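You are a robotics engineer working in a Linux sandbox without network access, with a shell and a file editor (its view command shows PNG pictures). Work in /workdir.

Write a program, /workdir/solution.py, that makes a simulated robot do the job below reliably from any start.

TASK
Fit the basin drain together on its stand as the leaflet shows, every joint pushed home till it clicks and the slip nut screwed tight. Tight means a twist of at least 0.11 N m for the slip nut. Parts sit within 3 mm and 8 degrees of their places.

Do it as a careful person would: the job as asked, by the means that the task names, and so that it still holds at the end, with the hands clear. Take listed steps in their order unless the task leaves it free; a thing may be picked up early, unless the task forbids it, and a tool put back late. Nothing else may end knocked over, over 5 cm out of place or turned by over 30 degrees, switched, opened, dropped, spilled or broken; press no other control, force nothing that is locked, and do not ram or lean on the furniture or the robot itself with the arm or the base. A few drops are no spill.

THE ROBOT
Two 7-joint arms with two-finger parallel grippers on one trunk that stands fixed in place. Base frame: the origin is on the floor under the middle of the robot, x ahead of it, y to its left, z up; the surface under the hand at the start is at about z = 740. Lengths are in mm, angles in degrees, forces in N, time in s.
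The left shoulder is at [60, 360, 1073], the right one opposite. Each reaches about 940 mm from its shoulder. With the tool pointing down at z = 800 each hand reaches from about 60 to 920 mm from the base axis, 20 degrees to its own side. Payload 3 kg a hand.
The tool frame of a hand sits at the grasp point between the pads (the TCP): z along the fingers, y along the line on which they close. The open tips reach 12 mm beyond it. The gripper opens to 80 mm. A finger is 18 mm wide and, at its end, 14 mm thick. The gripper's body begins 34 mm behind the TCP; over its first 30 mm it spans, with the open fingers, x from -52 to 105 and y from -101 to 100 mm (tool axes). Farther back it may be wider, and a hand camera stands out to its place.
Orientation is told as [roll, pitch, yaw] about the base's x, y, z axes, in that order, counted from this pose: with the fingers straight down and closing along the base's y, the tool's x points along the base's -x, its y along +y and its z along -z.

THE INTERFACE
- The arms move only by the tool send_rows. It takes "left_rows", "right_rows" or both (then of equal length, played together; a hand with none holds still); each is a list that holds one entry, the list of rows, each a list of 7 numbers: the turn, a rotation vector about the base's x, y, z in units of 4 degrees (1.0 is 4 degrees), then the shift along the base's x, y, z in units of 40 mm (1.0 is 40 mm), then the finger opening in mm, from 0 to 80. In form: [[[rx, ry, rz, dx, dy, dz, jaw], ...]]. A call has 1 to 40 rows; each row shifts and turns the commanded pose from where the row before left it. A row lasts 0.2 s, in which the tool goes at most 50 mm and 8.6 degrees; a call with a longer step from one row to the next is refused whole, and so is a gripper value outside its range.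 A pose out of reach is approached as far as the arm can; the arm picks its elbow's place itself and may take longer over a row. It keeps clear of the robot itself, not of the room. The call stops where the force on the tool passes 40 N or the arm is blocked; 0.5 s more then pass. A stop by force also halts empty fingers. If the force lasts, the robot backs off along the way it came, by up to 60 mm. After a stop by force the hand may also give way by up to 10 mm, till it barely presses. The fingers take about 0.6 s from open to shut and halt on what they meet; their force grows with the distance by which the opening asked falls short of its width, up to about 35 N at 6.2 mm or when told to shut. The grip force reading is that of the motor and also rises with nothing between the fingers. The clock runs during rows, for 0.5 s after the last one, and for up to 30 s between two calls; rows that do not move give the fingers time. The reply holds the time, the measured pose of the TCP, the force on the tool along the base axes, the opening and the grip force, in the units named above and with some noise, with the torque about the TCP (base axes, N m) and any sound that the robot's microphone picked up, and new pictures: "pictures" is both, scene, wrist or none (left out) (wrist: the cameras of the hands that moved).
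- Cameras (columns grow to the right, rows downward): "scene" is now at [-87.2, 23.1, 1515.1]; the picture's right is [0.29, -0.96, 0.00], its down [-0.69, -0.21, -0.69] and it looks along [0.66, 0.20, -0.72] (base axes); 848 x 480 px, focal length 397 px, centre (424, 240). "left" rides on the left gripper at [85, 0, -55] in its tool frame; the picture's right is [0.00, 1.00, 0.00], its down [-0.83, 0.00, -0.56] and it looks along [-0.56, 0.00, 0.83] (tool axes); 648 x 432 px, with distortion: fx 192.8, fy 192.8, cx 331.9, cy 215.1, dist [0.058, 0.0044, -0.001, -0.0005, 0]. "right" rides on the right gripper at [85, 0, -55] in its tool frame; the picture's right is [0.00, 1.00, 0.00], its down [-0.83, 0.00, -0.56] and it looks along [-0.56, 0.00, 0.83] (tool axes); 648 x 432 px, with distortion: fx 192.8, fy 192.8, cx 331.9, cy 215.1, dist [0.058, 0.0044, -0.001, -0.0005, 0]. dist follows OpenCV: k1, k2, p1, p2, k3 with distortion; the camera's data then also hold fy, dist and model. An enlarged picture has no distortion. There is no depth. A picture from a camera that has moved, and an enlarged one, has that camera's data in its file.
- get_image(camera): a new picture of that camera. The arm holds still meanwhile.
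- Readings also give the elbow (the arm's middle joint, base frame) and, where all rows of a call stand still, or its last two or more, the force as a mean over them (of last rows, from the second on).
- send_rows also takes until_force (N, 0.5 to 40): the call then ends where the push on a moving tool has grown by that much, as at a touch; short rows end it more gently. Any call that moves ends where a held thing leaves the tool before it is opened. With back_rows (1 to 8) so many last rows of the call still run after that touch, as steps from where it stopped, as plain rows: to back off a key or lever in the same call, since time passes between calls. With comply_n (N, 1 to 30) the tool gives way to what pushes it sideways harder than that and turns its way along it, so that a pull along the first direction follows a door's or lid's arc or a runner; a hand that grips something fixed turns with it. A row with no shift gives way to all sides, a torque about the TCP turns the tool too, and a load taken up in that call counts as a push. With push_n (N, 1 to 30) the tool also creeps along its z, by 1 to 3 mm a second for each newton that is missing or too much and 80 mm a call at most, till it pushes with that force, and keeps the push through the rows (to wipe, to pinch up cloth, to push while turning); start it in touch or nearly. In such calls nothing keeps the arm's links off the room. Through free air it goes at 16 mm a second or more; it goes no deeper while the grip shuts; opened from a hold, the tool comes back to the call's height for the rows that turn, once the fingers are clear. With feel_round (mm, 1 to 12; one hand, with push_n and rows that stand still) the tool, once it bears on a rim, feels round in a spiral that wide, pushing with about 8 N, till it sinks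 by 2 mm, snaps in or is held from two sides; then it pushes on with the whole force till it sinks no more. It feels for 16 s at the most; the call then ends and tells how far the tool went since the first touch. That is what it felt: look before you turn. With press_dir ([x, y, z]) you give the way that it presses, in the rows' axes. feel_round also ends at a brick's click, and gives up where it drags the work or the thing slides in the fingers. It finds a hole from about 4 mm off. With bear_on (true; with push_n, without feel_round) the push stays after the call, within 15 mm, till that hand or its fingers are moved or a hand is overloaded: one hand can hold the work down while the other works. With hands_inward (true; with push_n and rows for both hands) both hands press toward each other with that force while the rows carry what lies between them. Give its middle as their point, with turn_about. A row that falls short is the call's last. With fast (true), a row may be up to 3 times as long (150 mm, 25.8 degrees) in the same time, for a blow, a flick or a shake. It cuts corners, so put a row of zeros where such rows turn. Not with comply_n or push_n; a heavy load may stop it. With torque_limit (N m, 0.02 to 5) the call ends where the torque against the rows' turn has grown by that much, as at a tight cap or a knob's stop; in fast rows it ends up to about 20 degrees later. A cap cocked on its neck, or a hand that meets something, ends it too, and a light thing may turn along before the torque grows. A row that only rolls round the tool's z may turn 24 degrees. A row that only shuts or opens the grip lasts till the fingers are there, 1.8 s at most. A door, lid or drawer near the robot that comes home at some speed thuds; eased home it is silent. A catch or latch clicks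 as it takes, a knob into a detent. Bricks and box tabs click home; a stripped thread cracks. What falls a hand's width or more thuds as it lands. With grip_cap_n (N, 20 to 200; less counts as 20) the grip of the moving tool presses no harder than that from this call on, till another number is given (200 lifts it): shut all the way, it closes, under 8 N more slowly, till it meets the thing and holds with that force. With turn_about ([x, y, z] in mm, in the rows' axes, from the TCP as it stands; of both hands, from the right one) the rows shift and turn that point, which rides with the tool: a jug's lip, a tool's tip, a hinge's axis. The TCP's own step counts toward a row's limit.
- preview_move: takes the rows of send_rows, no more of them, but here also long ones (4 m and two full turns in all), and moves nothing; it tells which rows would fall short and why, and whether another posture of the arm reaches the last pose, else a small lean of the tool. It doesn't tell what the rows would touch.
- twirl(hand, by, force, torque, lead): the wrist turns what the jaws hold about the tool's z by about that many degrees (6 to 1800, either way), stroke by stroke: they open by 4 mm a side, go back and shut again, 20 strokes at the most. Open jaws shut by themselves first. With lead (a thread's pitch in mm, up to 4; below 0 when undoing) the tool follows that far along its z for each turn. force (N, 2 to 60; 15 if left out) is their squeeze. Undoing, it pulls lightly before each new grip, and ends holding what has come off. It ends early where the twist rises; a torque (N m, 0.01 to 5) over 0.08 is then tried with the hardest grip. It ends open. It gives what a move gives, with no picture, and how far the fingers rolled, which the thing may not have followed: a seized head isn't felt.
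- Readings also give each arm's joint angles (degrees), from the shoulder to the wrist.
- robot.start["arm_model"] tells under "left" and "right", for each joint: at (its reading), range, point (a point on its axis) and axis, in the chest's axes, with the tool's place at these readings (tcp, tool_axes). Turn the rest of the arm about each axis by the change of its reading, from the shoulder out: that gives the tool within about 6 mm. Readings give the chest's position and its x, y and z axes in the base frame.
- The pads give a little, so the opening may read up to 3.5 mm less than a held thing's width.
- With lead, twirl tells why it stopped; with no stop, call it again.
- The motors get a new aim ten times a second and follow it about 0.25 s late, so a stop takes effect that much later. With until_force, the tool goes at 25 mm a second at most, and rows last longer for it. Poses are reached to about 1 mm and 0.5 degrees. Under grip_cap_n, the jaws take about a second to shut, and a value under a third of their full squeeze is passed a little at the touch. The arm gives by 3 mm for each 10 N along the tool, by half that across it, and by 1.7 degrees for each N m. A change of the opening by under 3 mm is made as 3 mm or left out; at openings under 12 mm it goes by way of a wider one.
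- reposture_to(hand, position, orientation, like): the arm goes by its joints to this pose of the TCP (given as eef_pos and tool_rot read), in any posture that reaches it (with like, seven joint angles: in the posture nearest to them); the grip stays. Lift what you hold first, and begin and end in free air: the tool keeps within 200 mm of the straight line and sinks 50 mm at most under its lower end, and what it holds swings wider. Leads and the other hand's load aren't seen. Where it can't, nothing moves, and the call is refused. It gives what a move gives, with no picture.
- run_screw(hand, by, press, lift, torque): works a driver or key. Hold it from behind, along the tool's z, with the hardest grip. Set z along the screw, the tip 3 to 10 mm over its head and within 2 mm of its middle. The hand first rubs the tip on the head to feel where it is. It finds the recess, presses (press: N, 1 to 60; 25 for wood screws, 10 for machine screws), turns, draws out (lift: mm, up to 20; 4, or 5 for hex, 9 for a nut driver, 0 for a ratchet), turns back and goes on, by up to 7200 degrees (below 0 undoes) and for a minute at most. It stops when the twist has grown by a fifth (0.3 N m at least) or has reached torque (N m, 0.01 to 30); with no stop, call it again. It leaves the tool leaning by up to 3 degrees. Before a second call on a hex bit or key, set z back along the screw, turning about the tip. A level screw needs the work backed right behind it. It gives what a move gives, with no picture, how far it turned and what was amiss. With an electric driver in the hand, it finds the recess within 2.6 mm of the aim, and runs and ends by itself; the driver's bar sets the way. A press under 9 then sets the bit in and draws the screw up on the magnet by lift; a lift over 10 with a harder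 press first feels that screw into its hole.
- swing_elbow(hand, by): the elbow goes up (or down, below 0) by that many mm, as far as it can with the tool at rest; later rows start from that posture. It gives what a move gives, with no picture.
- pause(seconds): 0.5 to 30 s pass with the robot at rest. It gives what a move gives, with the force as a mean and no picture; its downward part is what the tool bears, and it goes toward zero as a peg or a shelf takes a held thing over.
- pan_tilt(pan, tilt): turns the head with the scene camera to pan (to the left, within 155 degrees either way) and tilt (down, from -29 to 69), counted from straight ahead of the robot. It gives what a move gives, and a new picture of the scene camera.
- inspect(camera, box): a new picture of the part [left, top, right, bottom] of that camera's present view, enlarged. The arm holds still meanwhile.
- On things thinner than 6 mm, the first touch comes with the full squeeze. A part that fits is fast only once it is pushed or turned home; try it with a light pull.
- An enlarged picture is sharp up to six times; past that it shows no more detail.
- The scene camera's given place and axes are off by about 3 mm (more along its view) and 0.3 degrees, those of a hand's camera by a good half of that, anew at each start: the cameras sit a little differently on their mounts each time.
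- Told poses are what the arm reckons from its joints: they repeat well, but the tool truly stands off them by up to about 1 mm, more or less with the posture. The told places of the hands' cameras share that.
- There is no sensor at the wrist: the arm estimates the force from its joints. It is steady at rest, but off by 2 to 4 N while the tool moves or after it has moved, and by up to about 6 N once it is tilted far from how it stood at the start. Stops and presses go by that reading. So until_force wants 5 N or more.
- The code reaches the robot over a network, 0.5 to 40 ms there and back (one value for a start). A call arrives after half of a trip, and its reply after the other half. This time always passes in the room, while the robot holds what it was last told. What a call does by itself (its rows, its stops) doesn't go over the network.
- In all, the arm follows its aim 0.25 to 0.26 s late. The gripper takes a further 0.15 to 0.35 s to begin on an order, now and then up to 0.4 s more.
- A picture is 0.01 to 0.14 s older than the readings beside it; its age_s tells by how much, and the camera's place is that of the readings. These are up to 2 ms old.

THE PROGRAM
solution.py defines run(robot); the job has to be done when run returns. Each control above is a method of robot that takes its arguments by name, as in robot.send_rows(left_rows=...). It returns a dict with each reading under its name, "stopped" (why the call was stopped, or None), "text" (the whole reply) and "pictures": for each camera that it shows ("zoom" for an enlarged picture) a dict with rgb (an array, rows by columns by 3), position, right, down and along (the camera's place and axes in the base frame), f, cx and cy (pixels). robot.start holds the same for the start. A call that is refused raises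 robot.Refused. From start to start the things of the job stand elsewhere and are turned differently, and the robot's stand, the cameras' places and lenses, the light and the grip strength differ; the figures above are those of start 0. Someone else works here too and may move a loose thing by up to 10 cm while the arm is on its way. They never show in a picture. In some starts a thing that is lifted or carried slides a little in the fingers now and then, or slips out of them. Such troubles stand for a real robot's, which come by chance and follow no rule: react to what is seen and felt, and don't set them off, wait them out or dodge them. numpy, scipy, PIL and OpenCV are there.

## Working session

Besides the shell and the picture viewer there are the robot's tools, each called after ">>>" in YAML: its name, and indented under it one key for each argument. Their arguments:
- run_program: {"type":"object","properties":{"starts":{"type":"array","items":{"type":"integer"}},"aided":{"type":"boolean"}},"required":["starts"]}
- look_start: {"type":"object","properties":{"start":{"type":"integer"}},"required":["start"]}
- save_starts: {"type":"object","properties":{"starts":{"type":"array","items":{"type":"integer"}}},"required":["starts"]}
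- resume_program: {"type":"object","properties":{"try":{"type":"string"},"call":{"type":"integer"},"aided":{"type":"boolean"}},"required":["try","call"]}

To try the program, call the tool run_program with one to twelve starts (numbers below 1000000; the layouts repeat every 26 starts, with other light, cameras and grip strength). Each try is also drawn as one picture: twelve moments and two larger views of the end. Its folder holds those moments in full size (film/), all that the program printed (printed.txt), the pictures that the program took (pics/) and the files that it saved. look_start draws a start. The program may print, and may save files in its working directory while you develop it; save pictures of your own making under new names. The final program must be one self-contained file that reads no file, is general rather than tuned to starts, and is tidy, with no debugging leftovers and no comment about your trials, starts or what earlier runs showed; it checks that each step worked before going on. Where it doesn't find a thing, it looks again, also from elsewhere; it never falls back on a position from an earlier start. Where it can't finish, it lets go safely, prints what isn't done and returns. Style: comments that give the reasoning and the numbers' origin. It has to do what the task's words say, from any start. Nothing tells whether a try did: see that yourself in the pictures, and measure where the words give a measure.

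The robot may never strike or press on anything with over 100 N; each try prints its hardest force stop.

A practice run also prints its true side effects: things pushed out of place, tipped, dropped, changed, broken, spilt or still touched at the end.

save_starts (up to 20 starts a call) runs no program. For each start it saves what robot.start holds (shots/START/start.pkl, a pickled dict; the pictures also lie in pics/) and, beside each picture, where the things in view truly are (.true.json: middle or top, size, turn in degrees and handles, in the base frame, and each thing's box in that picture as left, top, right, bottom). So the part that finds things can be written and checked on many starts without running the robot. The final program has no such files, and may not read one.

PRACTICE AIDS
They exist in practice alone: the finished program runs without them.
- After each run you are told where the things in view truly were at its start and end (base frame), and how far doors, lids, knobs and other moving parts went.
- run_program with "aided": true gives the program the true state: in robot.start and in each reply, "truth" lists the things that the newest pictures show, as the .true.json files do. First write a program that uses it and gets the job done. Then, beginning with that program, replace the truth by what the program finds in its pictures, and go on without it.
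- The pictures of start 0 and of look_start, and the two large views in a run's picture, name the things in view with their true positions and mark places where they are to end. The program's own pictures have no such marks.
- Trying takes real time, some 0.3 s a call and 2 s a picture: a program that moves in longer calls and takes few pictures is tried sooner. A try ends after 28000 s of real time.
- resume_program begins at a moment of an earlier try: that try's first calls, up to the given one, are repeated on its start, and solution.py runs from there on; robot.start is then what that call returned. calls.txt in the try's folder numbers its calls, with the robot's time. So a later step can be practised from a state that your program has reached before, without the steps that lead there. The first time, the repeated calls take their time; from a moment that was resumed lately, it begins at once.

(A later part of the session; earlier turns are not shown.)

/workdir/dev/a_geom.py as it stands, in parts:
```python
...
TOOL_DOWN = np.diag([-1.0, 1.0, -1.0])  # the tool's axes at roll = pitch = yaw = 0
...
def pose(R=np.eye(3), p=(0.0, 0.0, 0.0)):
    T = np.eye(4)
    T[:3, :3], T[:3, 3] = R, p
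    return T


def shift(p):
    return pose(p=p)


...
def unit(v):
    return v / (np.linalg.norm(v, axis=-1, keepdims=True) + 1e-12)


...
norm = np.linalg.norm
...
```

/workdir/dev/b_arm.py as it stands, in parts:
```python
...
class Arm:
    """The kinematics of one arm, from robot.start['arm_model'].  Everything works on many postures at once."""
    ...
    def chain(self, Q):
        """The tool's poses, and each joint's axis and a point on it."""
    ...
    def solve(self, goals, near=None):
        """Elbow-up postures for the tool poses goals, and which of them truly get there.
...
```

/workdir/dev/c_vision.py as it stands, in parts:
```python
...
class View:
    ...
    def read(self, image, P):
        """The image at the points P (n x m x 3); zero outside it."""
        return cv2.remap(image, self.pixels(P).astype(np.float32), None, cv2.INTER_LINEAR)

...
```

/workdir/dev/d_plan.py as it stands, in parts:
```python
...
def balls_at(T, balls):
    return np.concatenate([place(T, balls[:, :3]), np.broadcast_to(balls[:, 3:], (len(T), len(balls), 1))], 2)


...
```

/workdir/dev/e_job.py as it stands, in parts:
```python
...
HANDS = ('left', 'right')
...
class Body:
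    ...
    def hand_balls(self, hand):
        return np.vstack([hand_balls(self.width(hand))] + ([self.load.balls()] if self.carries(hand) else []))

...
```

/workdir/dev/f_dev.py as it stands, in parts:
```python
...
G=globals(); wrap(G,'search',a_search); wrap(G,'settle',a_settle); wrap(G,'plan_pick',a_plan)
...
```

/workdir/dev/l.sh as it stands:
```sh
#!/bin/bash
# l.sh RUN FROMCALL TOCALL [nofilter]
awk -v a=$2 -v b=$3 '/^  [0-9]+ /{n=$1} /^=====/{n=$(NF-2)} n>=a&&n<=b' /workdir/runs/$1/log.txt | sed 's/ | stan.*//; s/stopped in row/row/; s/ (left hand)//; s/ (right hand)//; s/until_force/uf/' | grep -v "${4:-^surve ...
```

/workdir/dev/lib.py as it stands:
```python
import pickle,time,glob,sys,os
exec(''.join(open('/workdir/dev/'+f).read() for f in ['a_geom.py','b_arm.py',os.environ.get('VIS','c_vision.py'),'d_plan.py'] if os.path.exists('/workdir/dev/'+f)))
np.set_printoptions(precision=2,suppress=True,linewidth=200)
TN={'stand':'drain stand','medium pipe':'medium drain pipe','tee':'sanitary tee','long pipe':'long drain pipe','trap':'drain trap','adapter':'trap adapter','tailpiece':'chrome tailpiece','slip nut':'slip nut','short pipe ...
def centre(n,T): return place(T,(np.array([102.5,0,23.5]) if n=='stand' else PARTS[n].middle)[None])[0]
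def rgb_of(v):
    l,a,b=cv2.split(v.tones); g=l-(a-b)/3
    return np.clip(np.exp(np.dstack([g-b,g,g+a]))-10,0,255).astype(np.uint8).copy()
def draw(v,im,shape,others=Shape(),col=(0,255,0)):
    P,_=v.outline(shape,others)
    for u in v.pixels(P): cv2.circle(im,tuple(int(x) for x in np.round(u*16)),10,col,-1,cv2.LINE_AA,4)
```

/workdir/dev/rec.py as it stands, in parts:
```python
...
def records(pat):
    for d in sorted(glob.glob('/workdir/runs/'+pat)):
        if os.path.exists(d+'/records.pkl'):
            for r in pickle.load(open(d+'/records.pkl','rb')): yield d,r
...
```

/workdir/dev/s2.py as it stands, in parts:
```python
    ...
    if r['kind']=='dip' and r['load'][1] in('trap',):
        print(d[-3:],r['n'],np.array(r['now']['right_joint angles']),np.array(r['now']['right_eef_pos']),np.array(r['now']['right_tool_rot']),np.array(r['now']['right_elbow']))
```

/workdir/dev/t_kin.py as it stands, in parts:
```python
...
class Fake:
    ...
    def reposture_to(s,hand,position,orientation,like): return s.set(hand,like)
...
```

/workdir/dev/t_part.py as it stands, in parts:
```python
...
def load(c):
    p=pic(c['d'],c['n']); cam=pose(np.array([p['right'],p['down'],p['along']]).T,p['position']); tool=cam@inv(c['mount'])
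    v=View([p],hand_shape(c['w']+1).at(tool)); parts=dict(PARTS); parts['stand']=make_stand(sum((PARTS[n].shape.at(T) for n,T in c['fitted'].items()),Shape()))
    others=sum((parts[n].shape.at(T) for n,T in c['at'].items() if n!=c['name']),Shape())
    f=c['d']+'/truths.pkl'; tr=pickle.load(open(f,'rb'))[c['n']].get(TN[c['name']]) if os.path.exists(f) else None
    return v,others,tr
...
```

View /workdir/runs/035_start144/film.png

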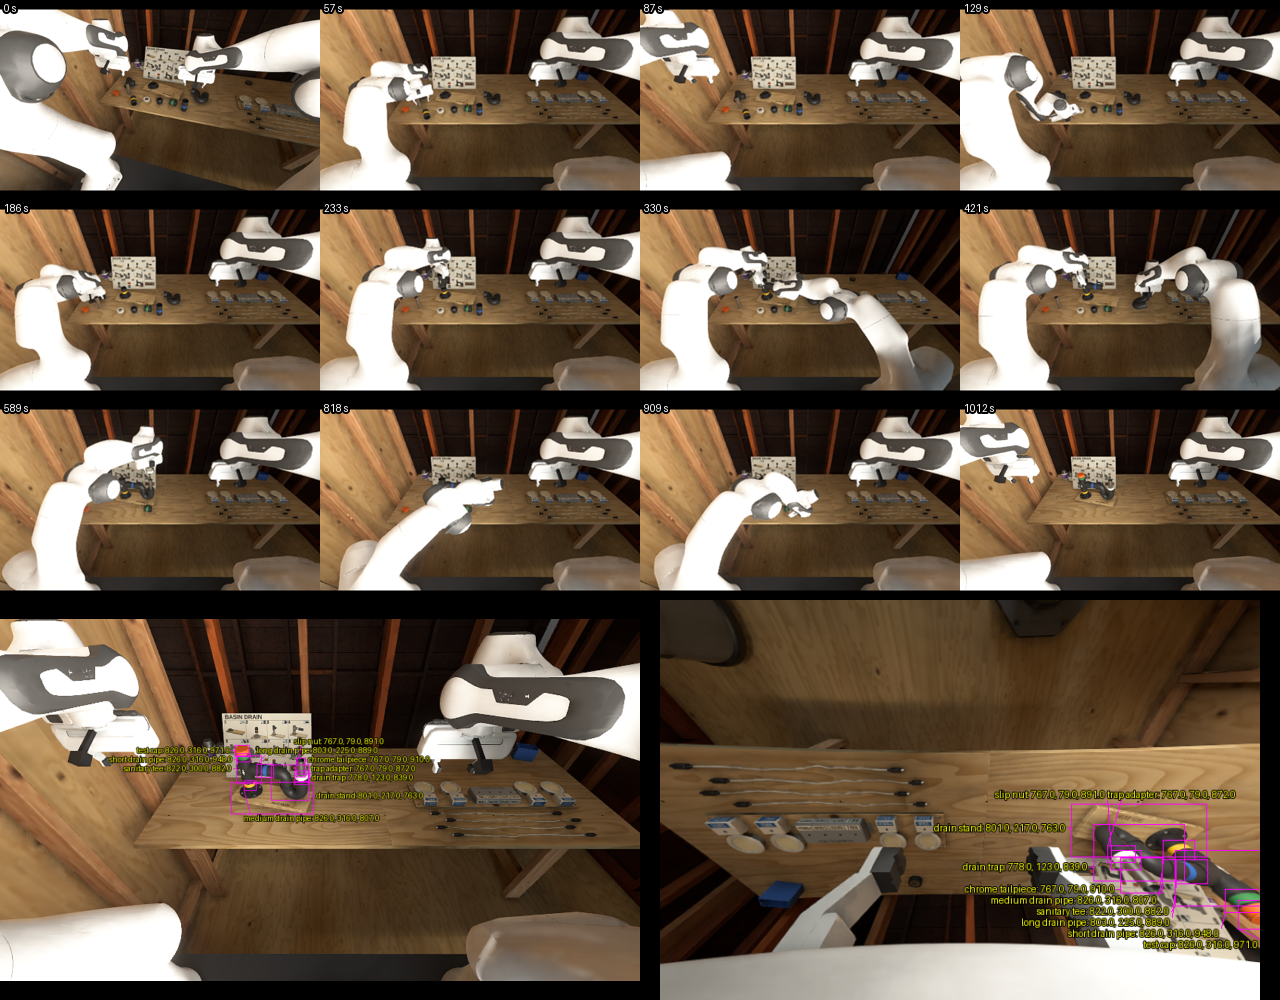

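```bash
cd /workdir/dev; sed -n 140,252p c_vision.py; grep -h "search tailpiece" ../runs/03[1-5]*/log.txt | awk '{print $3,$4,$5,$6,$7,$8,$9,$10,$11,$12,$13}' | grep "v00[0-9]" | cut -c1-90
```

```text
    inside = face.hides(2 * pairs.reshape(-1, 3) - view.eye, view.eye).reshape(2, -1)
    rim = inside[0] != inside[1]
    return pairs[:, rim].reshape(-1, 3), np.where(inside[:, rim].ravel(), 1.0, -1.0)


def tint(view, part):
    """+1 where the picture has the part's colours, -1 where not.  Pipes are black with a coloured band."""
    colour = view.colour(part.colour)
    if part.colour in ('yellow', 'blue', 'green'):
        colour = np.maximum(colour, view.colour('black'))
    return 2 * colour - 1


def merit(view, part, T, others, edges):
    """How well the part at T explains the picture, up to 1: by its edges and by the colours along its silhouette.

    Up to 40 % of it may be hidden without loss.
    """
    face = part.face.at(T)
    outline = face.outline(view.eye)
    P, signs = probes(view, face, *outline)
    if not len(P):
        return 0.0
    # Colours count where nothing else shows, both inside and outside.
    shown = view.read(view.blank(np.ones(view.size[::-1]), others), P.reshape(2, -1, 3)).min(0)
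    agrees = (view.read(tint(view, part), P.reshape(2, -1, 3)) * signs.reshape(2, -1)).mean(0)
    in_sight = len(view.outline(face, others)[0]) / len(outline[0])
    return float(edges * min(in_sight / 0.6, 1) + shown @ agrees / max(shown.sum(), 0.6 * len(shown))) / 2


# A thing on the bench keeps its height and stays level, but for the errors of the camera's place.
ON_BENCH = (15, 15, 0.5, 0.2, 0.2, 15)
LEANING = (15, 15, 10, 10, 10, 15)


def confirm(view, part, T, others, reach=6.0):
    """The part's pose near T, and its merit."""
    def fit(play, reach, doubt):
        found, edges = settle(view, part.shape, T, play, others, reach, pivot=place(T, part.middle[None])[0])
        if (others.distance(place(found, part.skin)) < -5).mean() > 0.2:  # it can't be inside something else
            return found, 0.0
        return found, merit(view, part, found, others, edges) - doubt

    fits = [fit(ON_BENCH, reach, 0.0)]
    if part.holds and others.distance(place(T, part.skin)).min() < 3:  # a part that fell may lean on what it touches
        fits.append(fit(LEANING, 12.0, 0.05))
    return max(fits, key=lambda found: found[1])


def search(view, part, others, area, expected=None):
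    """Looks for the part lying any way with its middle in the area (x, y, x, y); gives its best pose and merit.

    It is favoured to lie as expected, since the tee looks much the same upside down.
    """
    grid = np.mgrid[area[0]:area[2]:5.0, area[1]:area[3]:5.0, 0:1].reshape(3, -1).T
    centre = grid.mean(0) + (BENCH_Z + 25) * EZ
    if part.holds:  # where the stand's board is, it would lie on that
        grid[:, 2] = 20 * (others.distance(grid + (BENCH_Z + 10) * EZ) < 0)
    colour, agrees = view.blank(view.colour(part.colour), others), view.blank(tint(view, part), others)
    creases = view.creases(centre)

    def favour(T):
        return 0.1 if expected is not None and norm(gap(part.nearest(T, expected), expected)[1]) < 20 else 0.0

    def rough_merits(T, steps):
        """For the part at T shifted by each of the steps; some 80 points of its outline do for that."""
        face = part.face.at(T)
        P, across = face.outline(view.eye)
        P, across = P[::1 + len(P) // 90], across[::1 + len(P) // 90]
        Q, signs = probes(view, face, P, across)
        colours = view.read(agrees, Q + steps[:, None]) @ signs / len(Q) if len(Q) else 0.0
        return (view.along_creases(creases, P, across, steps) + colours) / 2

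    patch = np.mgrid[-20:21:10.0, -20:21:10.0, 0:1].reshape(3, -1).T
    guesses = []
    for lies in part.lies(float(np.clip(900 / part.size, 4, 15))):  # no point moves by over 16 mm in a step
        if part is PARTS['leaflet']:  # it faces the robot
            lies = lies[lies[:, 0, 0] > 0.6]
        spots = grid
        if len(grid) > 500 and part.colour != 'chrome':  # only where its colour shows; but chrome mirrors the wood
            spots = grid[view.read(colour, (grid + place(lies[0], part.middle[None]))[None] + patch[:, None]).mean(0) > 0.12]
        # The outline changes slowly with the place, so one serves for a tile a quarter of the distance wide.
        tiles = np.floor(spots[:, :2] / (norm(centre - view.eye) / 4)) @ [1, 1000]
        for tile in np.unique(tiles):
            here = spots[tiles == tile]
            for T in lies:
                scores = rough_merits(moved(T, here.mean(0)), here - here.mean(0))
                guesses.append((scores.max() + favour(T), moved(T, here[scores.argmax()])))
    guesses.sort(key=lambda guess: -guess[0])
    likely = [T for score, T in guesses[:10] if score > 0.6 * guesses[0][0] > 0] + ([] if expected is None else [expected])
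    if part.face is FLANGE:
        likely = [board_heading(view, part, T, others) for T in likely]
    return max((confirm(view, part, T, others) for T in likely), key=lambda found: found[1] + favour(found[0]), default=(None, 0.0))


def board_heading(view, stand, T, others):
    """The stand at T, turned about its flange till the board's edges fit.  The board has the bench's colour."""
    T = settle(view, stand.face, T, ON_BENCH, others, 6.0)[0]

    def support(turned):
        P, across = view.outline(stand.shape.at(turned), others)
        return view.edges(P, across, 2.5)[1].sum() if len(P) else 0.0

    return max((T @ turn(EZ, a) for a in np.arange(0, 360, 1.5)), key=support)


def wall_line(view, others):
    """The y of the studs on the left, which begin 20 mm beyond the bench's edge; no grain runs that way."""
    def support(y):
        P = np.array([[x, y, BENCH_Z] for x in np.arange(600, 1050, 5.0)])
        return view.edges(P, np.tile(EY, (len(P), 1)), 2.5)[1][~others.hides(P, view.eye)].sum()

    return max(np.arange(560, 950, 2.0), key=support) + 20
v005 m0.71 [594.4 523.4 795. ] err[ 6.4 1.4 -0. ]
v005 m0.60 [725.2 547.9 795. ] err[-0.8 2.9 -0. ] 3.1s
v006 m0.50 [601.3 529.4 795. ] err[ 1.3 7.4 -0. ]
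v005 m0.53 [756.4 434.1 795. ] err[-6.6 -4.9 -0. ] 3.0s
v006 m0.59 [879.6 612.6 794.9] err[-8.4 -3.4 -0.1] 3.0s  
v005 m0.60 [836. 477.2 794.9] err[-7. -7.8 -0.1] 2.9s  
v005 m0.57 [812.5 535.5 794.9] err[-1.5 -1.5 -0.1] 2.8s  
v005 m0.64 [859.2 412.5 794.9] err[-9.8 -8.5 -0.1] 3.3s  
v005 m0.64 [587.6 401.1 794.9] err[-2.4 -5.9 -0.1] 2.9s  
v005 m0.61 [670.4 536.3 795. ] err[ 4.4 2.3 -0. ]
v005 m0.53 [567.5 456.5 795. ] err[-5.5 7.5 -0. ] 2.9s
v005 m0.67 [902.9 576.3 794.9] err[ 8.9 9.3 -0.1] 2.9s 
v008 m0.56 [879.5 612.6 794.9] err[-8.5 -3.4 -0.1] 2.8s  
v007 m0.55 [611.2 564.6 794.9] err[-1.8 -4.4 -0.1] 3.1s  
v008 m0.55 [580.2 509.7 795. ] err[ -7.8 -12.3 -0. ]
v008 m0.59 [588.2 526.5 795. ] err[ 6.2 4.5 -0. ]
v007 m0.60 [874.7 174.3 795. ] err[ 1.7 0.3 -0. ]
v008 m0.40 [775.6 450.5 795. ] err[10.6 2.5 0. ] 2.9s
v007 m0.64 [780.1 404.5 794.9] err[ 5.1 1.5 -0.1] 3.1s 
v007 m0.68 [747.8 484.8 795. ] err[-2.2 1.8 -0. ] 2.8s
v007 m0.68 [608.3 635.3 794.9] err[-1.7 4.3 -0.1] 3.4s  
v008 m0.63 [737.5 407.8 795. ] err[-3.5 8.8 0. ] 3.5s
v008 m0.75 [679.1 409.1 795. ] err[12.1 0.1 0. ] 3.7s
v007 m0.51 [759. 460.9 795. ] err[-10. -3.1 -0. ] 3.7s
v007 m0.65 [758.1 439. 794.9] err[-6.9 -2. -0.1] 3.4s  
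v007 m0.55 [715.6 543.7 794.9] err[-10.4 -1.3 -0.1] 3.7s  
v007 m0.71 [606.9 529.6 795. ] err[ 6.9 7.6 -0. ]
v007 m0.43 [961.5 345.1 756. ] err[ 265.5 -162.9 -39. ]
```

View /workdir/runs/035_start144/v007.jpg

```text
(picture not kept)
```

```bash
cd /workdir/dev; W=260 ./l.sh 035_start140 100 116 '^zzz'; echo; W=260 ./l.sh 035_start141 103 116 '^zzz'; cat b_arm.py | sed -n 45,133p
```

```text
 100 repo l t191 [ 644.7 441.2 1143.4] [ -5.4 -4.5 -56. ] F [-0.4 -1.1 0. ] w77.0 dq2 
 101 repo l t193 [ 790.2 355.4 1012.7] [ -0.1 -15.1 -112. ] F [-1.1 -0.2 -0.7] w77.0 dq2 
settle stand v102 e0.62 moved [ 0.2 -0.3 -0.6] [-0. -0.1 0. ] [768.6 233.3 762.9] err[-0.4 0.3 -0.1] yaw-97.1
settle stand v102 e0.62 moved [ 0.2 -0.3 -0.6] [-0. -0.1 0. ] [768.6 233.3 762.9] err[-0.4 0.3 -0.1] yaw-97.1
 103 send l t194 [787.5 352.9 997.7] [ 0.3 -15. -112.2] F [-1. -0.4 0. ] w77.0 
 104 send l t198 {'uf': 14} [780.5 336.2 930.4] [ 0.3 -15. -112.2] F [-0.6 0.7 -0.9] w77.0 long [643, -210, 848] y-179.0 t105
 105 send l t199 [781.3 335.8 929.8] [ 0.1 -14.6 -112.1] F [ 0.8 -0.1 -0.2] w54.9 
 106 send l t201 {'uf': 20} [751.3 318.7 930. ] [ 0.2 -14.6 -111.5] F [1.6 1.7 0.3] w54.9 long [643, -210, 848] y-179.0 t105
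REFUSED reposture_to {'hand': 'right', 'position': [719.1115809526016, 127.16245178546433, 1040.2113163049917], 'orientation': [46.176271019466625, 11.149491779986194, -86.7130393296904], 'like': [38.96198542383558, 36.15363606562107, -3.679984793233899, 85.20
TROUBLE 106 reposture_to was refused: it found no way there; nothing moved
 107 send l t204 [751.5 318.7 929.9] [ 0.1 -14.7 -111.5] F [-1.4 -1.2 -0.6] w71.0 
 108 send l t206 [756.4 334.8 997.9] [ 0.4 -15.1 -112.5] F [-0.5 -0.9 -1. ] w71.0 
 109 repo l t208 [ 623. 429.4 1125.3] [ -5.5 -4.7 -56.7] F [ 0.7 -1.2 -1.3] w71.0 dq2 
 110 repo l t210 [ 449.8 480.1 1169.7] [ 0. -0.1 0.2] F [-1.4 -1. 0.9] w71.0 dq1 
survey sta 0.64 bias [7.8 2.4 0. ] wall 778
 113 send l t212 [ 450. 480. 1169.7] [0. 0. 0.] F [-2.3 -0.8 -0.1] w75.9 
 114 repo l t214 [ 629.4 431.7 1137.3] [ -6.1 -3.6 -63.7] F [-2. 0.6 -0.4] w75.9 dq0 
 115 repo l t216 [ 764.6 336.2 1012.8] [ 0. -14.9 -127.1] F [-1.8 0.4 0.4] w75.9 dq0 
settle stand v116 e0.65 moved [ 0.6 -0.2 -0.5] [ 0. -0.1 0.6] [740.3 215.9 762.9] err[ 0.3 -0.1 -1.1] yaw-96.4
settle stand v116 e0.65 moved [ 0.6 -0.2 -0.5] [ 0. -0.1 0.6] [740.3 215.9 762.9] err[ 0.3 -0.1 -1.1] yaw-96.4

 103 repo l t212 [857.7 353.5 972.7] [ -0.7 -59.8 -81.1] F [-2.1 0.6 3. ] w76.1 dq2 
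settle stand v104 e0.66 moved [ 1. -0.9 0.2] [ 0.2 0.1 -0.1] [830.9 182.1 763.4] err[-0.1 0.1 0.4] yaw-111.8
settle stand v104 e0.66 moved [ 1. -0.9 0.2] [ 0.2 0.1 -0.1] [830.9 182.1 763.4] err[-0.1 0.1 0.4] yaw-111.8
 105 send l t213 [860.4 339.4 964.3] [ 0.3 -59.9 -82. ] F [-1.7 -1. -0.3] w76.1 
 106 send l t216 {'uf': 14} [868.3 279.3 929.1] [ 0.2 -59.9 -81.9] F [-2.2 0.2 1.8] w76.1 long [680, -209, 838] y179.0 t121
 107 send l t218 [868.7 279.6 929.4] [ 0.5 -60. -82.3] F [-2.7 -0.7 0.5] w56.8 
 108 send l t220 {'uf': 20} [843.4 257.2 929.2] [ 0.4 -60. -81.8] F [ 0.8 3.7 -0.6] w56.5 long [680, -208, 838] y179.0 t121
REFUSED reposture_to {'hand': 'right', 'position': [763.5667263614096, 61.044684459185305, 1036.7740837668462], 'orientation': [48.98612482653604, 20.377488220023704, -89.24231935362504], 'like': [38.091969167009786, 36.937505231590684, -12.650290958815592, 89
TROUBLE 108 reposture_to was refused: it found no way there; nothing moved
 109 send l t222 [843.3 257.1 929.2] [ 0.4 -60.1 -81.8] F [-0.1 -0.5 -0.8] w72.6 
 110 send l t224 [834.2 315. 964.7] [ -0.1 -59.6 -82.1] F [-0.9 -3.2 -0.4] w72.6 
 111 repo l t226 [ 675.7 395.5 1106. ] [-18.6 -19.9 -42.2] F [-1.8 -0.1 1. ] w72.6 dq1 
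 112 repo l t228 [ 450.2 480. 1170.3] [0. 0. 0.2] F [1.6 2.2 1.7] w72.6 dq0 
survey sta 0.61 bias [ 5.5 -1.6 0. ] wall 724
 115 send l t230 [ 450.3 479.9 1170.2] [0. 0.1 0.1] F [1.4 2.1 1.7] w76.6 
 116 repo l t233 [ 675.3 410.4 1147. ] [ 5.6 4.9 -62.4] F [-1.2 1.8 1.6] w76.6 dq4 


class Arm:
    """The kinematics of one arm, from robot.start['arm_model'].  Everything works on many postures at once."""

    def __init__(self, model, chest):
        self.zero = np.radians(model['at'])
        self.limits = np.array(model['range'], float)
        self.limits += [5, -5]
        self.limits[3, 0] = 36  # the elbow is stretched at 27 degrees, and the arm feels little there
        self.axes = unit(np.array(model['axis'], float)) @ chest[:3, :3].T
        self.points = place(chest, np.array(model['point'], float))
        self.tool = chest @ pose(Rotation.from_matrix(np.array(model['tool_axes']).T).as_matrix(), model['tcp'])
        self.skew = np.array([np.cross(a, -np.eye(3)) for a in self.axes])
        self.whim = np.zeros((3, 3))  # a cost on the tool's axes, changed so as not to fail the same way again

    def chain(self, Q):
        """The tool's poses, and each joint's axis and a point on it."""
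        n = len(Q)
        R, t = np.tile(np.eye(3), (n, 1, 1)), np.zeros((n, 3))
        axes, points = np.empty((n, 7, 3)), np.empty((n, 7, 3))
        for i, a in enumerate((np.radians(Q) - self.zero).T[:, :, None, None]):
            axes[:, i], points[:, i] = R @ self.axes[i], R @ self.points[i] + t
            R = R @ (np.eye(3) + np.sin(a) * self.skew[i] + (1 - np.cos(a)) * (self.skew[i] @ self.skew[i]))
            t = points[:, i] - R @ self.points[i]
        T = np.tile(np.eye(4), (n, 1, 1))
        T[:, :3, :3], T[:, :3, 3] = R, t
        return T @ self.tool, axes, points

    def strain(self, Q):
        """How awkward postures are (near a joint's end, elbow swung out or stretched), and the slope of that."""
        low = np.maximum(self.limits[:, 0] + 25 - Q, 0) / 25
        high = np.maximum(Q - self.limits[:, 1] + 25, 0) / 25
        weight = np.array([0, 0, 1 / 60, 0, 1 / 200, 0, 0]) ** 2
        return (low ** 2 + high ** 2 + weight * Q ** 2).sum(1), 2 * (high - low) / 25 + 2 * weight * Q

    def solve(self, goals, near=None):
        """Elbow-up postures for the tool poses goals, and which of them truly get there.

        With near, the postures that follow on from those; else the least strained ones.
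        """
        if near is None:
            Q = np.tile([0.0, 20, 0, 110, 0, 60, 0], (len(goals), 1))
            wrist = goals[:, :3, 3] - 200 * goals[:, :3, 2] - self.points[0]
            facing = heading(self.chain(Q[:1])[0][0, :3, 3] - self.points[0])
            Q[:, 0] = (np.degrees(np.arctan2(wrist[:, 1], wrist[:, 0])) - facing) * self.axes[0, 2]
            T, axes, _ = self.chain(Q)
            M = np.swapaxes(T[:, :3, :3], 1, 2) @ goals[:, :3, :3]
            roll = np.degrees(np.arctan2(M[:, 1, 0] - M[:, 0, 1], M[:, 0, 0] + M[:, 1, 1]))
            Q[:, 6] = roll * np.sign((axes[:, 6] * T[:, :3, 2]).sum(1))
        else:
            Q = np.broadcast_to(near, (len(goals), 7)).astype(float)
        rounds = 36 if near is None else 14
        for i in range(rounds + 1):
            T, axes, points = self.chain(Q)
            miss = np.hstack([(goals[:, :3, 3] - T[:, :3, 3]) / 250,
                              Rotation.from_matrix(goals[:, :3, :3] @ np.swapaxes(T[:, :3, :3], 1, 2)).as_rotvec()])
            if i == rounds:
                return Q, (norm(miss[:, :3], axis=1) < 1.0 / 250) & (norm(miss[:, 3:], axis=1) < 0.006)
            J = np.concatenate([np.cross(axes, T[:, None, :3, 3] - points) / 250, axes], 2)
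            ease = np.zeros_like(Q)
            if near is None and 6 < i < rounds - 5:  # the spare freedom goes to easing the strain
                ease = np.radians(np.clip(-250 * self.strain(Q)[1], -8, 8))
            for _ in range(2):  # the second time without the joints that would run into their ends
                rest = miss - (J * ease[:, :, None]).sum(1)
                step = np.degrees(ease + (J @ np.linalg.solve(np.swapaxes(J, 1, 2) @ J + 2e-3 * np.eye(6), rest[..., None]))[..., 0])
                free = ~((Q <= self.limits[:, 0]) & (step < 0) | (Q >= self.limits[:, 1]) & (step > 0))
                if free.all():
                    break
                J, ease = J * free[:, :, None], ease * free
            Q = Q + step / np.maximum(np.abs(step).max(1, keepdims=True) / 25, 1)
            if near is None and i <= 6:  # the last joint may go round either way
                middle = self.limits[6].mean()
                Q[:, 6] = (Q[:, 6] - middle + 180) % 360 - 180 + middle
                Q[:, :6] = np.clip(Q[:, :6], *self.limits[:6].T)
            else:
                Q = np.clip(Q, *self.limits.T)

    def balls(self, Q):
        """The tool's poses, and the upper arm, forearm and wrist as balls (with 10 mm of room)."""
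        T, axes, p = self.chain(Q)
        shoulder, elbow, wrist = p[:, 1], p[:, 3], p[:, 5]
        forearm = wrist + axes[:, 4] * np.sign(((elbow - wrist) * axes[:, 4]).sum(1, keepdims=True)) * 384
        spots = [((shoulder + p[:, 2]) / 2, 80), (p[:, 2], 80), (elbow + 45 * axes[:, 3], 85), (elbow - 45 * axes[:, 3], 85)]
        spots += [(forearm + (wrist - forearm) * s, 72) for s in (0.0, 0.2, 0.4)]
        spots += [(forearm + (wrist - forearm) * s + side * out * axes[:, 5], 62)
                  for s, out in ((0.6, 45), (0.8, 70), (1.0, 75)) for side in (-1, 1)]
        spots += [(wrist, 66)]
        return T, np.stack([np.hstack([c, np.full((len(Q), 1), r)]) for c, r in spots], 1)
```

```bash
cd /workdir/dev; python3 -c "
from PIL import Image
im=Image.open('../runs/035_start140/film.png'); print(im.size); im.crop((0,600,1280,1000)).save('/tmp/a.png')"; grep -n "^drag\|^=====\|nut down" ../runs/035_start140/log.txt | cut -c1-160; tail -5 ../runs/035_start140/log.txt | cut -c1-200
```

```text
(1280, 1000)
1:===== medium pipe call 0 cpu 1
51:===== tee call 36 cpu 32
105:===== long pipe call 84 cpu 47
170:===== trap call 142 cpu 59
178:drag ('right', array([-12.2, -68.9,   0. ]), array([25., 55.,  0., 70.,  1., 39., -6.])) 23.1s
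244:===== adapter call 207 cpu 138
276:===== tailpiece call 235 cpu 146
307:===== slip nut call 262 cpu 152
336:===== tighten call 287 cpu 158
350:nut down 0.1
380:nut down 1.7
411:nut down 3.6
441:nut down 5.3
471:nut down 6.3
472:===== short pipe call 397 cpu 166
517:===== cap call 438 cpu 172
546:===== end call 463 cpu 178
550:===== end call 467 cpu 179
  465 repo l t943  [ 450.4  479.2 1169.9] [ 0.  -0.1 -0.1] F [-0.4 -0.8 -0.1] w68.6 dq1  
survey sta 0.65 bias [8.  2.4 0. ] wall 778
===== end call 467 cpu 179
survey sta 0.65 bias [8.  2.4 0. ] wall 778
cpu 180
```

View /tmp/a.png

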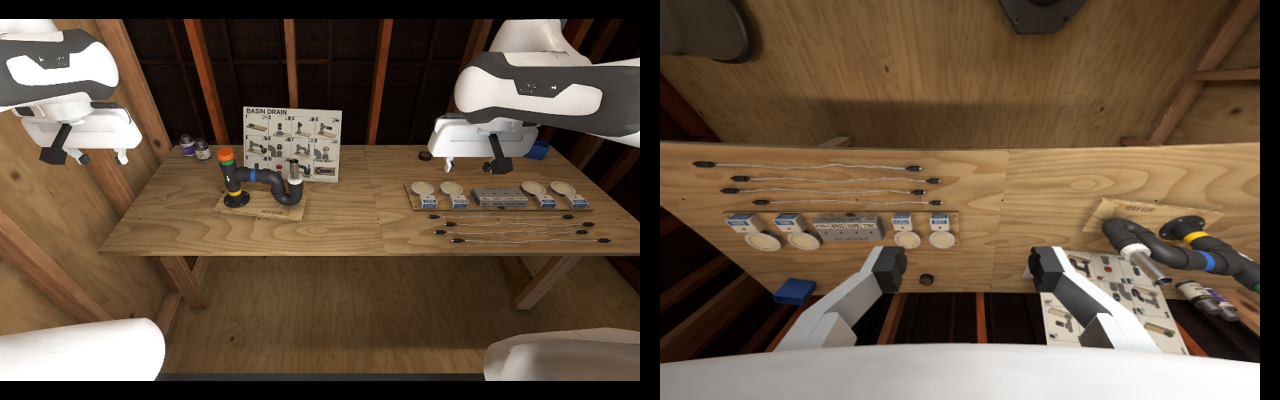

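```bash
cd /workdir/dev; grep -h REFUSED ../runs/03*/log.txt | python3 -c "
import sys,re
for l in sys.stdin: print(re.sub(r'(\d+\.\d)\d+',r'\1',l.strip()))"; W=200 ./l.sh 035_start140 93 99 '^zzz';  W=200 ./l.sh 035_start140 117 125 '^zzz'; echo; W=200 ./l.sh 035_start141 96 101 '^zzz'; W=200 ./l.sh 035_start141 119 127 '^zzz'; sed -n 1,44p b_arm.py
```

```text
REFUSED reposture_to {'hand': 'right', 'position': [719.1, 127.1, 1040.2], 'orientation': [46.1, 11.1, -86.7], 'like': [38.9, 36.1, -3.6, 85.2, -46.7, 20.1, -192.7]} it found no way there; nothing moved
REFUSED reposture_to {'hand': 'right', 'position': [763.5, 61.0, 1036.7], 'orientation': [48.9, 20.3, -89.2], 'like': [38.0, 36.9, -12.6, 89.0, -42.3, 5.0, -189.2]} it found no way there; nothing moved
 93 send r t179 [639.7 66.9 834. ] [ 0. 15. 70.6] F [ 0.9 -1.1 0.2] w67.9 
 94 send r t182 {'uf': 14} [633.8 49.5 766.3] [ 0.1 15.1 70.6] F [-0.8 1.4 -1.3] w67.9 long [622, 15, 764] y-20.0 t90
 95 send r t184 [633.6 49.5 766.8] [ 0.1 15.1 70.6] F [-0.1 2.2 -0.6] w47.2 
 96 send r t185 [633.6 49.9 806.4] [ 0.1 15.1 70.6] F [ 0.5 0.3 -1.6] w47.2 
hold long pipe v097 0.89 best 0.89 n12 moved [ 0.3 0.2 -0.1] [ 0.2 -0. -0.7] [620.8 14.3 803.4] err[-0.2 -0.7 -0.6]
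 98 repo r t188 [ 678.1 -210. 859.6] [ 0. -0.1 0.4] F [-1.2 0.7 -1.7] w47.2 dq0 
 99 send l t189 [ 449.8 480.4 1169.8] [0.1 0.2 0. ] F [-2. -1.8 0.3] w77.0 
 117 send l t217 [761.8 332.6 997.8] [ 0. -15. -126.5] F [-0.4 -0.1 -1. ] w75.9 
 118 send l t220 {'uf': 14} [752.4 318.3 930.8] [ 0.5 -14.6 -126.5] F [-0.7 1.7 0.6] w75.9 long [643, -210, 848] y-179.0 t105
 119 send l t222 [752.2 318.6 930.5] [ 0.4 -14.6 -126.5] F [-1.6 -0.3 0.5] w57.0 
 120 repo r t225 [725.9 -58. 868.7] [-17.4 23.4 124.4] F [ 0.7 0. -3.2] w47.2 dq1 
 121 repo r t228 [649.9 158.8 871.8] [ 46.6 11.3 -86.9] F [ 2.1 -0.8 -3.8] w47.2 dq3 
hold long pipe v122 0.87 best 0.87 n12 moved [-0.7 -0.2 -0.1] [-0.1 0.2 0.2] [657.2 195.3 870.2] err[ 1.2 -0.7 0.2]
settle stand v123 e0.61 moved [1.5 0.4 0.2] [0. 0. 0.2] [742.4 216.3 763.6] err[2.4 0.3 0.6] yaw-96.2
settle stand v123 e0.61 moved [1.5 0.4 0.2] [0. 0. 0.2] [742.4 216.3 763.6] err[2.4 0.3 0.6] yaw-96.2
settle tee v123 e0.69 moved [-0.4 -0.1 0.2] [0.1 0. 0.3] [751.2 300.6 882.4] err[ 1.2 -0.4 0.4] yaw-95.9
 124 send r t233 {'uf': 20} [733.2 147.9 892.7] [ 46.2 10.6 -85.8] F [-1.2 -0.8 -1.7] w47.2 long [739, 185, 891] y173.0 t90
hold long pipe v125 0.88 best 0.88 n12 moved [ 0.2 -0.2 -0. ] [-0. 0. 0.1] [739.6 184.7 890.5] err[ 0.6 -0.3 -0.5]

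 96 send r t200 [646.8 -27.8 767.4] [ 0.2 30.4 -66.7] F [-0.8 -0.6 0.2] w68.0 
 97 send r t202 [646.6 -27.6 766.5] [ 0.2 30.3 -67.1] F [-0.7 0.3 0.2] w47.5 
 98 send r t203 [646.2 -27.4 806.7] [ 0.2 30.3 -67.1] F [-0.2 0.3 0. ] w47.5 
hold long pipe v099 0.89 best 0.89 n12 moved [ 0.5 -0. 0.3] [-0.3 0.3 0.6] [630.8 9. 804.3] err[-0.2 -1. 0.3]
 100 repo r t206 [ 713.3 -209.7 860.1] [ 0. -0.2 -0.2] F [-0.1 0.1 -2.2] w47.5 dq1 
 101 send l t208 [ 450. 480.1 1169.9] [0.1 0.2 0.2] F [-1.7 0.9 0.9] w76.1 
 119 send l t236 [831.6 240. 997.5] [ 0.2 14.9 -125.9] F [0.6 2.5 1.6] w76.6 
 120 send l t240 {'uf': 14} [842.3 253.9 930.3] [ 0.2 14.9 -126.4] F [0.1 2.7 2.1] w76.6 long [681, -209, 838] y179.0 t121
 121 send l t242 [842.6 253.7 930.3] [ 0.1 14.9 -126.5] F [0.4 2. 2.4] w55.0 
 122 repo r t243 [ 705. -212.8 910.1] [ 0. -0.1 -0.2] F [-3.3 0.5 -2.7] w47.5 dq0 
 123 repo r t246 [ 773.9 -100.5 876. ] [-23.7 22.4 114.4] F [-1.5 1.4 -0.7] w47.5 dq2 
 124 repo r t249 [705.4 122.3 873.7] [ 49.3 20.5 -89.2] F [-1.6 0.2 -1.8] w47.5 dq7 
 125 repo r t250 [705.4 122.2 873.2] [ 49.4 20.6 -89.3] F [-1.9 0.2 -2.3] w47.5 dq6 
hold long pipe v126 0.84 best 0.84 n12 moved [-0.3 0.2 0.1] [-0.1 -0.2 0.1] [721.9 157.9 871.2] err[ 0.9 -1.1 0.2]
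settle stand v127 e0.57 moved [ 2.2 -0.9 -0.2] [-0.1 0. 0. ] [807.5 158.8 763.5] err[ 1.5 -0.2 0.5] yaw-111.4
settle stand v127 e0.57 moved [ 2.2 -0.9 -0.2] [-0.1 0. 0. ] [807.5 158.8 763.5] err[ 1.5 -0.2 0.5] yaw-111.4
settle tee v127 e0.68 moved [ 0.7 -0. -0.1] [ 0.2 0.3 -0.6] [839.1 238.1 881.7] err[ 2.1 -0.9 -0.3] yaw-112.0


# ------------------------------------------------------------------------------------------- arms

HAND_CAMERA, PADS = np.array([85.0, 0, -55]), 4 * EZ  # in the tool frame: the camera, and the middle between the pads


def hand_balls(opening):
    """The hand as balls (x, y, z, radius) in the tool frame.

    The sizes come from pictures of one hand taken by the other.  The radii include the room wanted:
    about 1.5 mm at the fingers and 4 mm elsewhere.
    """
    w = opening / 2
    pads = [(x, s * (w + y), z, r) for s in (-1, 1)
            for x, y, z, r in [(x, 7.5, z, 8.0) for x in (-3, 3) for z in (0, 7)] + [(-7, 7.5, 11, 3.5), (7, 7.5, 11, 3.5)]]
    pads += [(x, s * (w + 1.5), 12.5, 1.5) for s in (-1, 1) for x in (-6, 0, 6)]  # their sharp inner edges
    links = [(x, s * (w + y), z, 9.0) for s in (-1, 1) for x in (-3, 3) for y, z in ((14, -11), (20, -20), (20, -30))]
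    palm = [(x, y, -40, 10.0) for x in (-12, 0, 12) for y in np.linspace(-96, 96, 17)]
    body = [(0, y, z, 25.0) for y in np.linspace(-84, 84, 7) for z in (-62, -92)]
    camera = [(92, 0, -66, 26.0), (68, 0, -78, 13.0), (46, 0, -86, 13.0)]
    back = [(-41, y, z, 15.0) for y in (-5, 5) for z in (-54, -71)]
    wrist = [(0, 0, z, 52.0) for z in range(-140, -280, -32)] + [(0, y, -132, 32.0) for y in (-64, 64)]
    return np.array(pads + links + palm + body + camera + back + wrist, float)


def hand_shape(opening):
    """What of the hand stands in its camera's way, in the tool frame."""
    w = opening / 2
    shape = Shape().box([-19, -103, -60], [19, 103, -32.5])
    for s in (-1, 1):
        shape.box([-10.5, min(s * w, s * (w + 16.5)), -6.5], [10.5, max(s * w, s * (w + 16.5)), 14.5])
        shape.box([-12, min(s * (w + 7), s * (w + 28)), -34], [12, max(s * (w + 7), s * (w + 28)), -5])
    return shape


def finger_edges(opening):
    """The edges that the camera sees at the fingertips: round the white strip behind each pad, and the pad's heel."""
    shape = Shape()
    for s in (-1, 1):
        pad, strip, back = s * (opening / 2 + np.array([2, 9.0, 14]))
        shape.lines([9.5, pad, 9.8], [9.5, back, 9.8], [9.5, back, -4.4], shut=False, step=2.7)
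        shape.lines([9.5, strip, 9.8], [9.5, strip, -4.4], [-8.5, strip, -4.4], shut=False, step=2.7)
    return shape
```

```bash
cd /workdir/dev; head -c 600 ../runs/035_start140/calls.txt; sed -n 104,108p ../runs/035_start140/calls.txt | cut -c1-300; ls ../runs/035_start140 | head -30 | tr '\n' ' '; cat t_kin.py; cat > o3.py <<'E'
from rec import *
for run,n,T,like,q0 in (('035_start140',102,([751.3,318.7,930],[0.2,-14.6,-111.5]),[38.9,36.1,-3.6,85.2,-46.7,20.1,-192.7],None),('035_start141',104,([843.4,257.2,929.2],[0.4,-60,-81.8]),[38.0,36.9,-12.6,89.0,-42.3,5.0,-189.2],None)):
    d='/workdir/runs/'+run
    st,model,_=pickle.load(open(d+'/state_0.pkl','rb'))
    r=[r for _,r in records(run) if r['n']==n][0]
    arms={h:Arm(model[h],shift([0,0,1073.2])) for h in HANDS}
    TL=pose(Rotation.from_euler('xyz',T[1],degrees=True).as_matrix()@TOOL_DOWN,T[0])
    ql=arms['left'].solve(TL[None],np.array(r['now']['left_joint angles']))[0]
    q0=np.array(r['now']['right_joint angles'])
    def balls(h,Q,w):
        t,l=arms[h].balls(Q); return np.concatenate([l,balls_at(t,hand_balls(w))],1),t
    L=balls('left',ql,55)[0][0]
    Q=np.linspace(q0,like,11); B,t=balls('right',Q,47)
    print(run,q0,model['right']['range'][5:],[round((cdist(b[:,:3],L[:,:3])-b[:,3:]-L[:,3]).min()) for b in B]); 
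    P=t[:,:3,3]; u=unit(P[-1]-P[0]); print(norm(np.cross(P-P[0],u),axis=1).round(),P[:,2].round())
E
python3 o3.py
```

```text
1 1.1 s reposture_to
2 1.1 s inspect
3 4.1 s reposture_to
4 4.1 s inspect
5 5.8 s pan_tilt
6 5.8 s inspect
7 5.8 s inspect
8 32.0 s inspect
9 34.8 s send_rows
10 36.4 s reposture_to
11 38.0 s reposture_to
12 39.6 s reposture_to
13 39.6 s inspect
14 40.7 s send_rows
15 44.0 s send_rows
16 45.6 s send_rows
17 47.0 s send_rows
18 47.0 s inspect
19 49.0 s reposture_to
20 50.7 s reposture_to
21 52.4 s reposture_to
22 54.0 s reposture_to
23 55.7 s reposture_to
24 55.7 s inspect
25 56.3 s inspect
26 58.1 s send_rows
27 58.1 s inspect
28 60.0 s send_rows
29 60.7 s send_rows
30 61.4 s send_rows
31 68.4104 197.7 s send_rows
105 199.3 s send_rows
106 201.4 s send_rows
107 203.5 s send_rows
108 205.8 s send_rows
calls.txt film film.png log.txt pics printed.txt records.pkl solution.py state_0.pkl state_142.pkl state_207.pkl state_235.pkl state_262.pkl state_287.pkl state_36.pkl state_397.pkl state_438.pkl state_463.pkl state_467.pkl state_84.pkl truths.pkl v007.jpg v008.jpg v013.jpg v018.jpg v024.jpg v025.jpg v027.jpg v044.jpg v049.jpg from t_plan import *
import resource,warnings; warnings.simplefilter('ignore')
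exec(open('e_job.py').read())
class Fake:
    class Refused(Exception): pass
    def __init__(s,st):
        s.start=st; s.now=dict(st); chest=pose(np.array(st['chest axes']).T,st['chest position']); s.A={h:Arm(st['arm_model'][h],chest) for h in HANDS}; s.n=0; s.job=None; s.want=50; s.turned=0
    def set(s,h,q):
        T=s.A[h].chain(np.array(q)[None])[0][0]; s.now[h+'_joint angles']=list(q); s.now[h+'_eef_pos']=T[:3,3]
        s.now[h+'_tool_rot']=Rotation.from_matrix(T[:3,:3]@TOOL_DOWN).as_euler('xyz',degrees=True); s.n+=1
        return {**s.now,'stopped':None,'text':'heard: snap'}
    def reposture_to(s,hand,position,orientation,like): return s.set(hand,like)
    def send_rows(s,turn_about=(0,0,0),torque_limit=None,**k):
        h='left' if 'left_rows' in k else 'right'; rows=np.array(k[h+'_rows'][0]); q=np.array(s.now[h+'_joint angles'],float); T=s.A[h].chain(q[None])[0][0]
        s.now[h+'_grip_width']=rows[-1,6] or s.want; ab=T[:3,:3].T@np.array(turn_about,float)
        if torque_limit:
            s.turned+=1
            if s.turned>2: return {**s.set(h,q),'stopped':'torque'}
        for r in rows:
            T=moved(turn(r[:3]*4,1,T[:3,3]+T[:3,:3]@ab)@T,r[3:6]*40); Q,ok=s.A[h].solve(T[None],q); q=Q[0]
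        if not ok[0]: OUT.append('(unreached)')
        return s.set(h,q)
OUT=[]
def wrap(cls,name,after):
    old=getattr(cls,name) if isinstance(cls,type) else cls[name]
    def new(*a,**k):
        r=old(*a,**k); after(r,*a,**k); return r
    if isinstance(cls,type): setattr(cls,name,new)
    else: cls[name]=new
wrap(globals(),'plan_pick',lambda p,arms,rooms,n,T,*a: OUT.append('%s:%s'%(n[:3],'%s%s'%(p[0][0],'' if p[3] is None else '>') if p else 'NONE')))
wrap(Job,'draw_stand',lambda r,j,by: norm(by)>20 and OUT.append('d%.0f'%norm(by)))
wrap(globals(),'plan_drag',lambda p,*a,**k: OUT.append('drag:%s'%((p[0],p[2].round().tolist()) if p else 'NONE',)))
wrap(globals(),'plan_strokes',lambda p,*a: OUT.append('str:%s'%('%s%d'%(p[0][0],p[2]) if p else 'NONE')))
class KJob(Job):
    def survey(s):
        for h in HANDS: s.park(h)
    def see_part(s,*a): pass
    def see_stand(s,*a,**k): pass
    def see_hold(s): return True
    def see_tailpiece(s,h): pass
    def see_joint(s,h,n): return s.at['stand']@JOINTS[n].seat
    def see_nut(s,h): return 6.5*(s.robot.turned>0)
    def grip(s,h,w): s.robot.want=w-1; Job.grip(s,h,w)
def trial(s,change=None):
    st,at=layout(s); r=Fake(st); j=KJob(r); OUT.clear(); t0=time.time()
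    if change: change(at)
    for h in HANDS: j.park(h)
    j.at=at; j.wall={1:830,21:778}.get(s,731); j.front=min(place(T,PARTS[n].skin)[:,0].min() for n,T in at.items())
    for n in [*list(JOINTS)[:7],'tighten',*list(JOINTS)[7:]]:
        tr=j.persist(j.tighten if n=='tighten' else functools.partial(j.fit,n),tries=1)
        if tr:
            OUT.append('<<%s>>'%tr); j.load=None; j.at.pop(n,None); j.back_away()
            if n!='tighten': j.attach(n,NUT_LOOSE if n=='slip nut' else JOINTS[n].seat)
    print(s,' '.join(OUT),'slid%.0f'%norm(j.drawn),'%d calls %.0fs %dMB'%(r.n,time.time()-t0,resource.getrusage(0).ru_maxrss/1024),flush=True)
if __name__=='__main__':
    for s in map(int,sys.argv[1:]): trial(s)
035_start140 [ 13.6  30.9   0.1 108.   -0.2  41.   13.9] [[-33.0, 179.0], [-209.0, 119.0]] [344, 325, 307, 285, 255, 216, 165, 131, 119, 51, 12]
[ 0. 14. 26. 35. 42. 44. 43. 38. 30. 17.  0.] [ 860.  874.  890.  907.  924.  943.  962.  982. 1002. 1022. 1041.]
035_start141 [13.5 35.8 -0.6 99.4  0.5 44.6 12.9] [[-33.0, 179.0], [-209.0, 119.0]] [349, 346, 355, 337, 315, 271, 224, 197, 180, 174, 164]
[ 0. 15. 29. 39. 46. 49. 48. 42. 33. 18.  0.] [ 860.  874.  889.  906.  925.  944.  963.  983. 1002. 1020. 1038.]
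```

```bash
cd /workdir/dev; cat mkd.sh; cat stop.py; cat > /workdir/solution.py <<'E'
import numpy as np
def run(robot):
    q0=np.array(robot.start['right_joint angles']); print(q0)
    P,O,L=[763.5,61.0,1036.7],[48.9,20.3,-89.2],[38.0,36.9,-12.6,89.0,-42.3,5.0,-189.2]
    def t(p,o,l):
        try:
            r=robot.reposture_to(hand='right',position=p,orientation=o,like=l); print('ok',r['right_joint angles'],r['right_eef_pos']); return True
        except robot.Refused as e: print('refused',e); return False
    t(P,O,L)
    import pickle,base64
    exec(base64.b64decode(SRC),G:={})
    arm=G['Arm'](pickle.loads(base64.b64decode(MODEL))['right'],G['shift']([0,0,1073.2]))
    for q in np.linspace(q0,L,6)[1:]:
        T=arm.chain(q[None])[0][0]; R=T[:3,:3]@G['TOOL_DOWN']; h=G['heading']
        print(q.round(),end=' '); t(T[:3,3].tolist(),[h(R[2,:0:-1]),-float(np.degrees(np.arcsin(R[2,0]))),h(R[:,0])],q.tolist())
E
python3 - <<'E'
import pickle,base64
st,model,_=pickle.load(open('/workdir/runs/035_start141/state_0.pkl','rb'))
src=open('a_geom.py').read()+open('b_arm.py').read()
open('/workdir/solution.py','a').write('SRC=%r\nMODEL=%r\n'%(base64.b64encode(src.encode()),base64.b64encode(pickle.dumps(model))))
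E
```

```text
#!/bin/bash
# mkd.sh [state.pkl] [extra.py] : dev build
cd /workdir/dev; cat a_geom.py b_arm.py c_vision.py d_plan.py e_job.py f_dev.py > ../solution.py
for a in "$@"; do case $a in *.pkl) n=${a##*_}; echo "STATE='$(base64 -w0 $a)'; CALL=${n%.pkl}" >> ../solution.py;; *) cat $a >> ../solution.py;; esac; done
python3 -m py_compile ../solution.py
_p2=Job.persist
def persist(self,step,tries=8):
    if getattr(step,'args',[''])[0] in(STOP,) and not D.skip: raise SystemError('stop')
    return _p2(self,step,3)
Job.persist=persist
```

>>> resume_program:
  try: "035_start141"
  call: 108
  aided: true

```text
start 141: the program ran to its end; ended at 229 s after 6 calls; force stops 0; side effects: drain tee is still touched; drain arm is still touched; picture: runs/036_start141/film.png
truly, at the start (base frame, mm): drain stand middle [831.0, 182.0, 763.0], turned -112.0 degrees; chrome tailpiece middle [765.0, 441.0, 795.0], turned 156.0 degrees; medium drain pipe middle [632.0, 345.0, 778.0], turned -74.0 degrees; sanitary tee middle [707.0, 574.0, 768.0], turned 109.0 degrees; long drain pipe middle [632.0, 9.0, 764.0], turned 22.0 degrees; drain trap middle [798.0, -139.0, 769.0], turned -149.0 degrees; trap adapter middle [658.0, 253.0, 763.0], turned -81.0 degrees; slip nut middle [897.0, 447.0, 748.0], turned 111.0 degrees; short drain pipe middle [627.0, 125.0, 764.0], turned -123.0 degrees; test cap middle [668.0, 423.0, 750.0], turned 83.0 degrees; lead plug middle [667.0, -479.0, 746.0], turned -90.0 degrees; lead plug middle [745.0, -479.0, 746.0], turned -90.0 degrees
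truly, at the end (base frame, mm): drain stand middle [806.0, 159.0, 763.0], turned -111.0 degrees; chrome tailpiece middle [765.0, 441.0, 795.0], turned 156.0 degrees; medium drain pipe middle [843.0, 254.0, 807.0], turned 130.0 degrees; sanitary tee middle [837.0, 239.0, 882.0], turned -112.0 degrees; long drain pipe middle [780.0, 97.0, 1037.0], turned 158.0 degrees; drain trap middle [798.0, -139.0, 769.0], turned -149.0 degrees; trap adapter middle [658.0, 253.0, 763.0], turned -81.0 degrees; slip nut middle [897.0, 447.0, 748.0], turned 111.0 degrees; short drain pipe middle [627.0, 125.0, 764.0], turned -123.0 degrees; test cap middle [668.0, 423.0, 750.0], turned 83.0 degrees; leaflet middle [1115.0, 197.0, 873.0], turned -91.0 degrees; pipe cement can middle [1160.0, 520.0, 789.0], turned -80.0 degrees
[13.5 35.8 -0.6 99.4  0.5 44.6 12.9]
refused it found no way there; nothing moved
[ 18.  36.  -3.  97.  -8.  37. -28.] ok [18.1, 36.1, -2.7, 97.2, -8.5, 36.9, -27.2] [747.8, -176.5, 889.0]
[ 23.  36.  -5.  95. -17.  29. -68.] ok [22.4, 36.2, -4.4, 95.2, -17.9, 28.8, -66.8] [773.9, -130.2, 924.2]
[  28.   36.   -8.   93.  -25.   21. -108.] ok [26.9, 36.4, -6.2, 92.9, -26.6, 21.4, -107.5] [786.5, -73.4, 963.0]
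[  33.   37.  -10.   91.  -34.   13. -149.] ok [31.9, 36.6, -8.8, 90.9, -36.0, 13.2, -147.1] [783.9, -8.1, 1001.7]
[  38.   37.  -13.   89.  -42.    5. -189.] ok [36.4, 36.8, -10.7, 88.7, -45.1, 5.4, -187.1] [763.9, 60.7, 1037.9]
```

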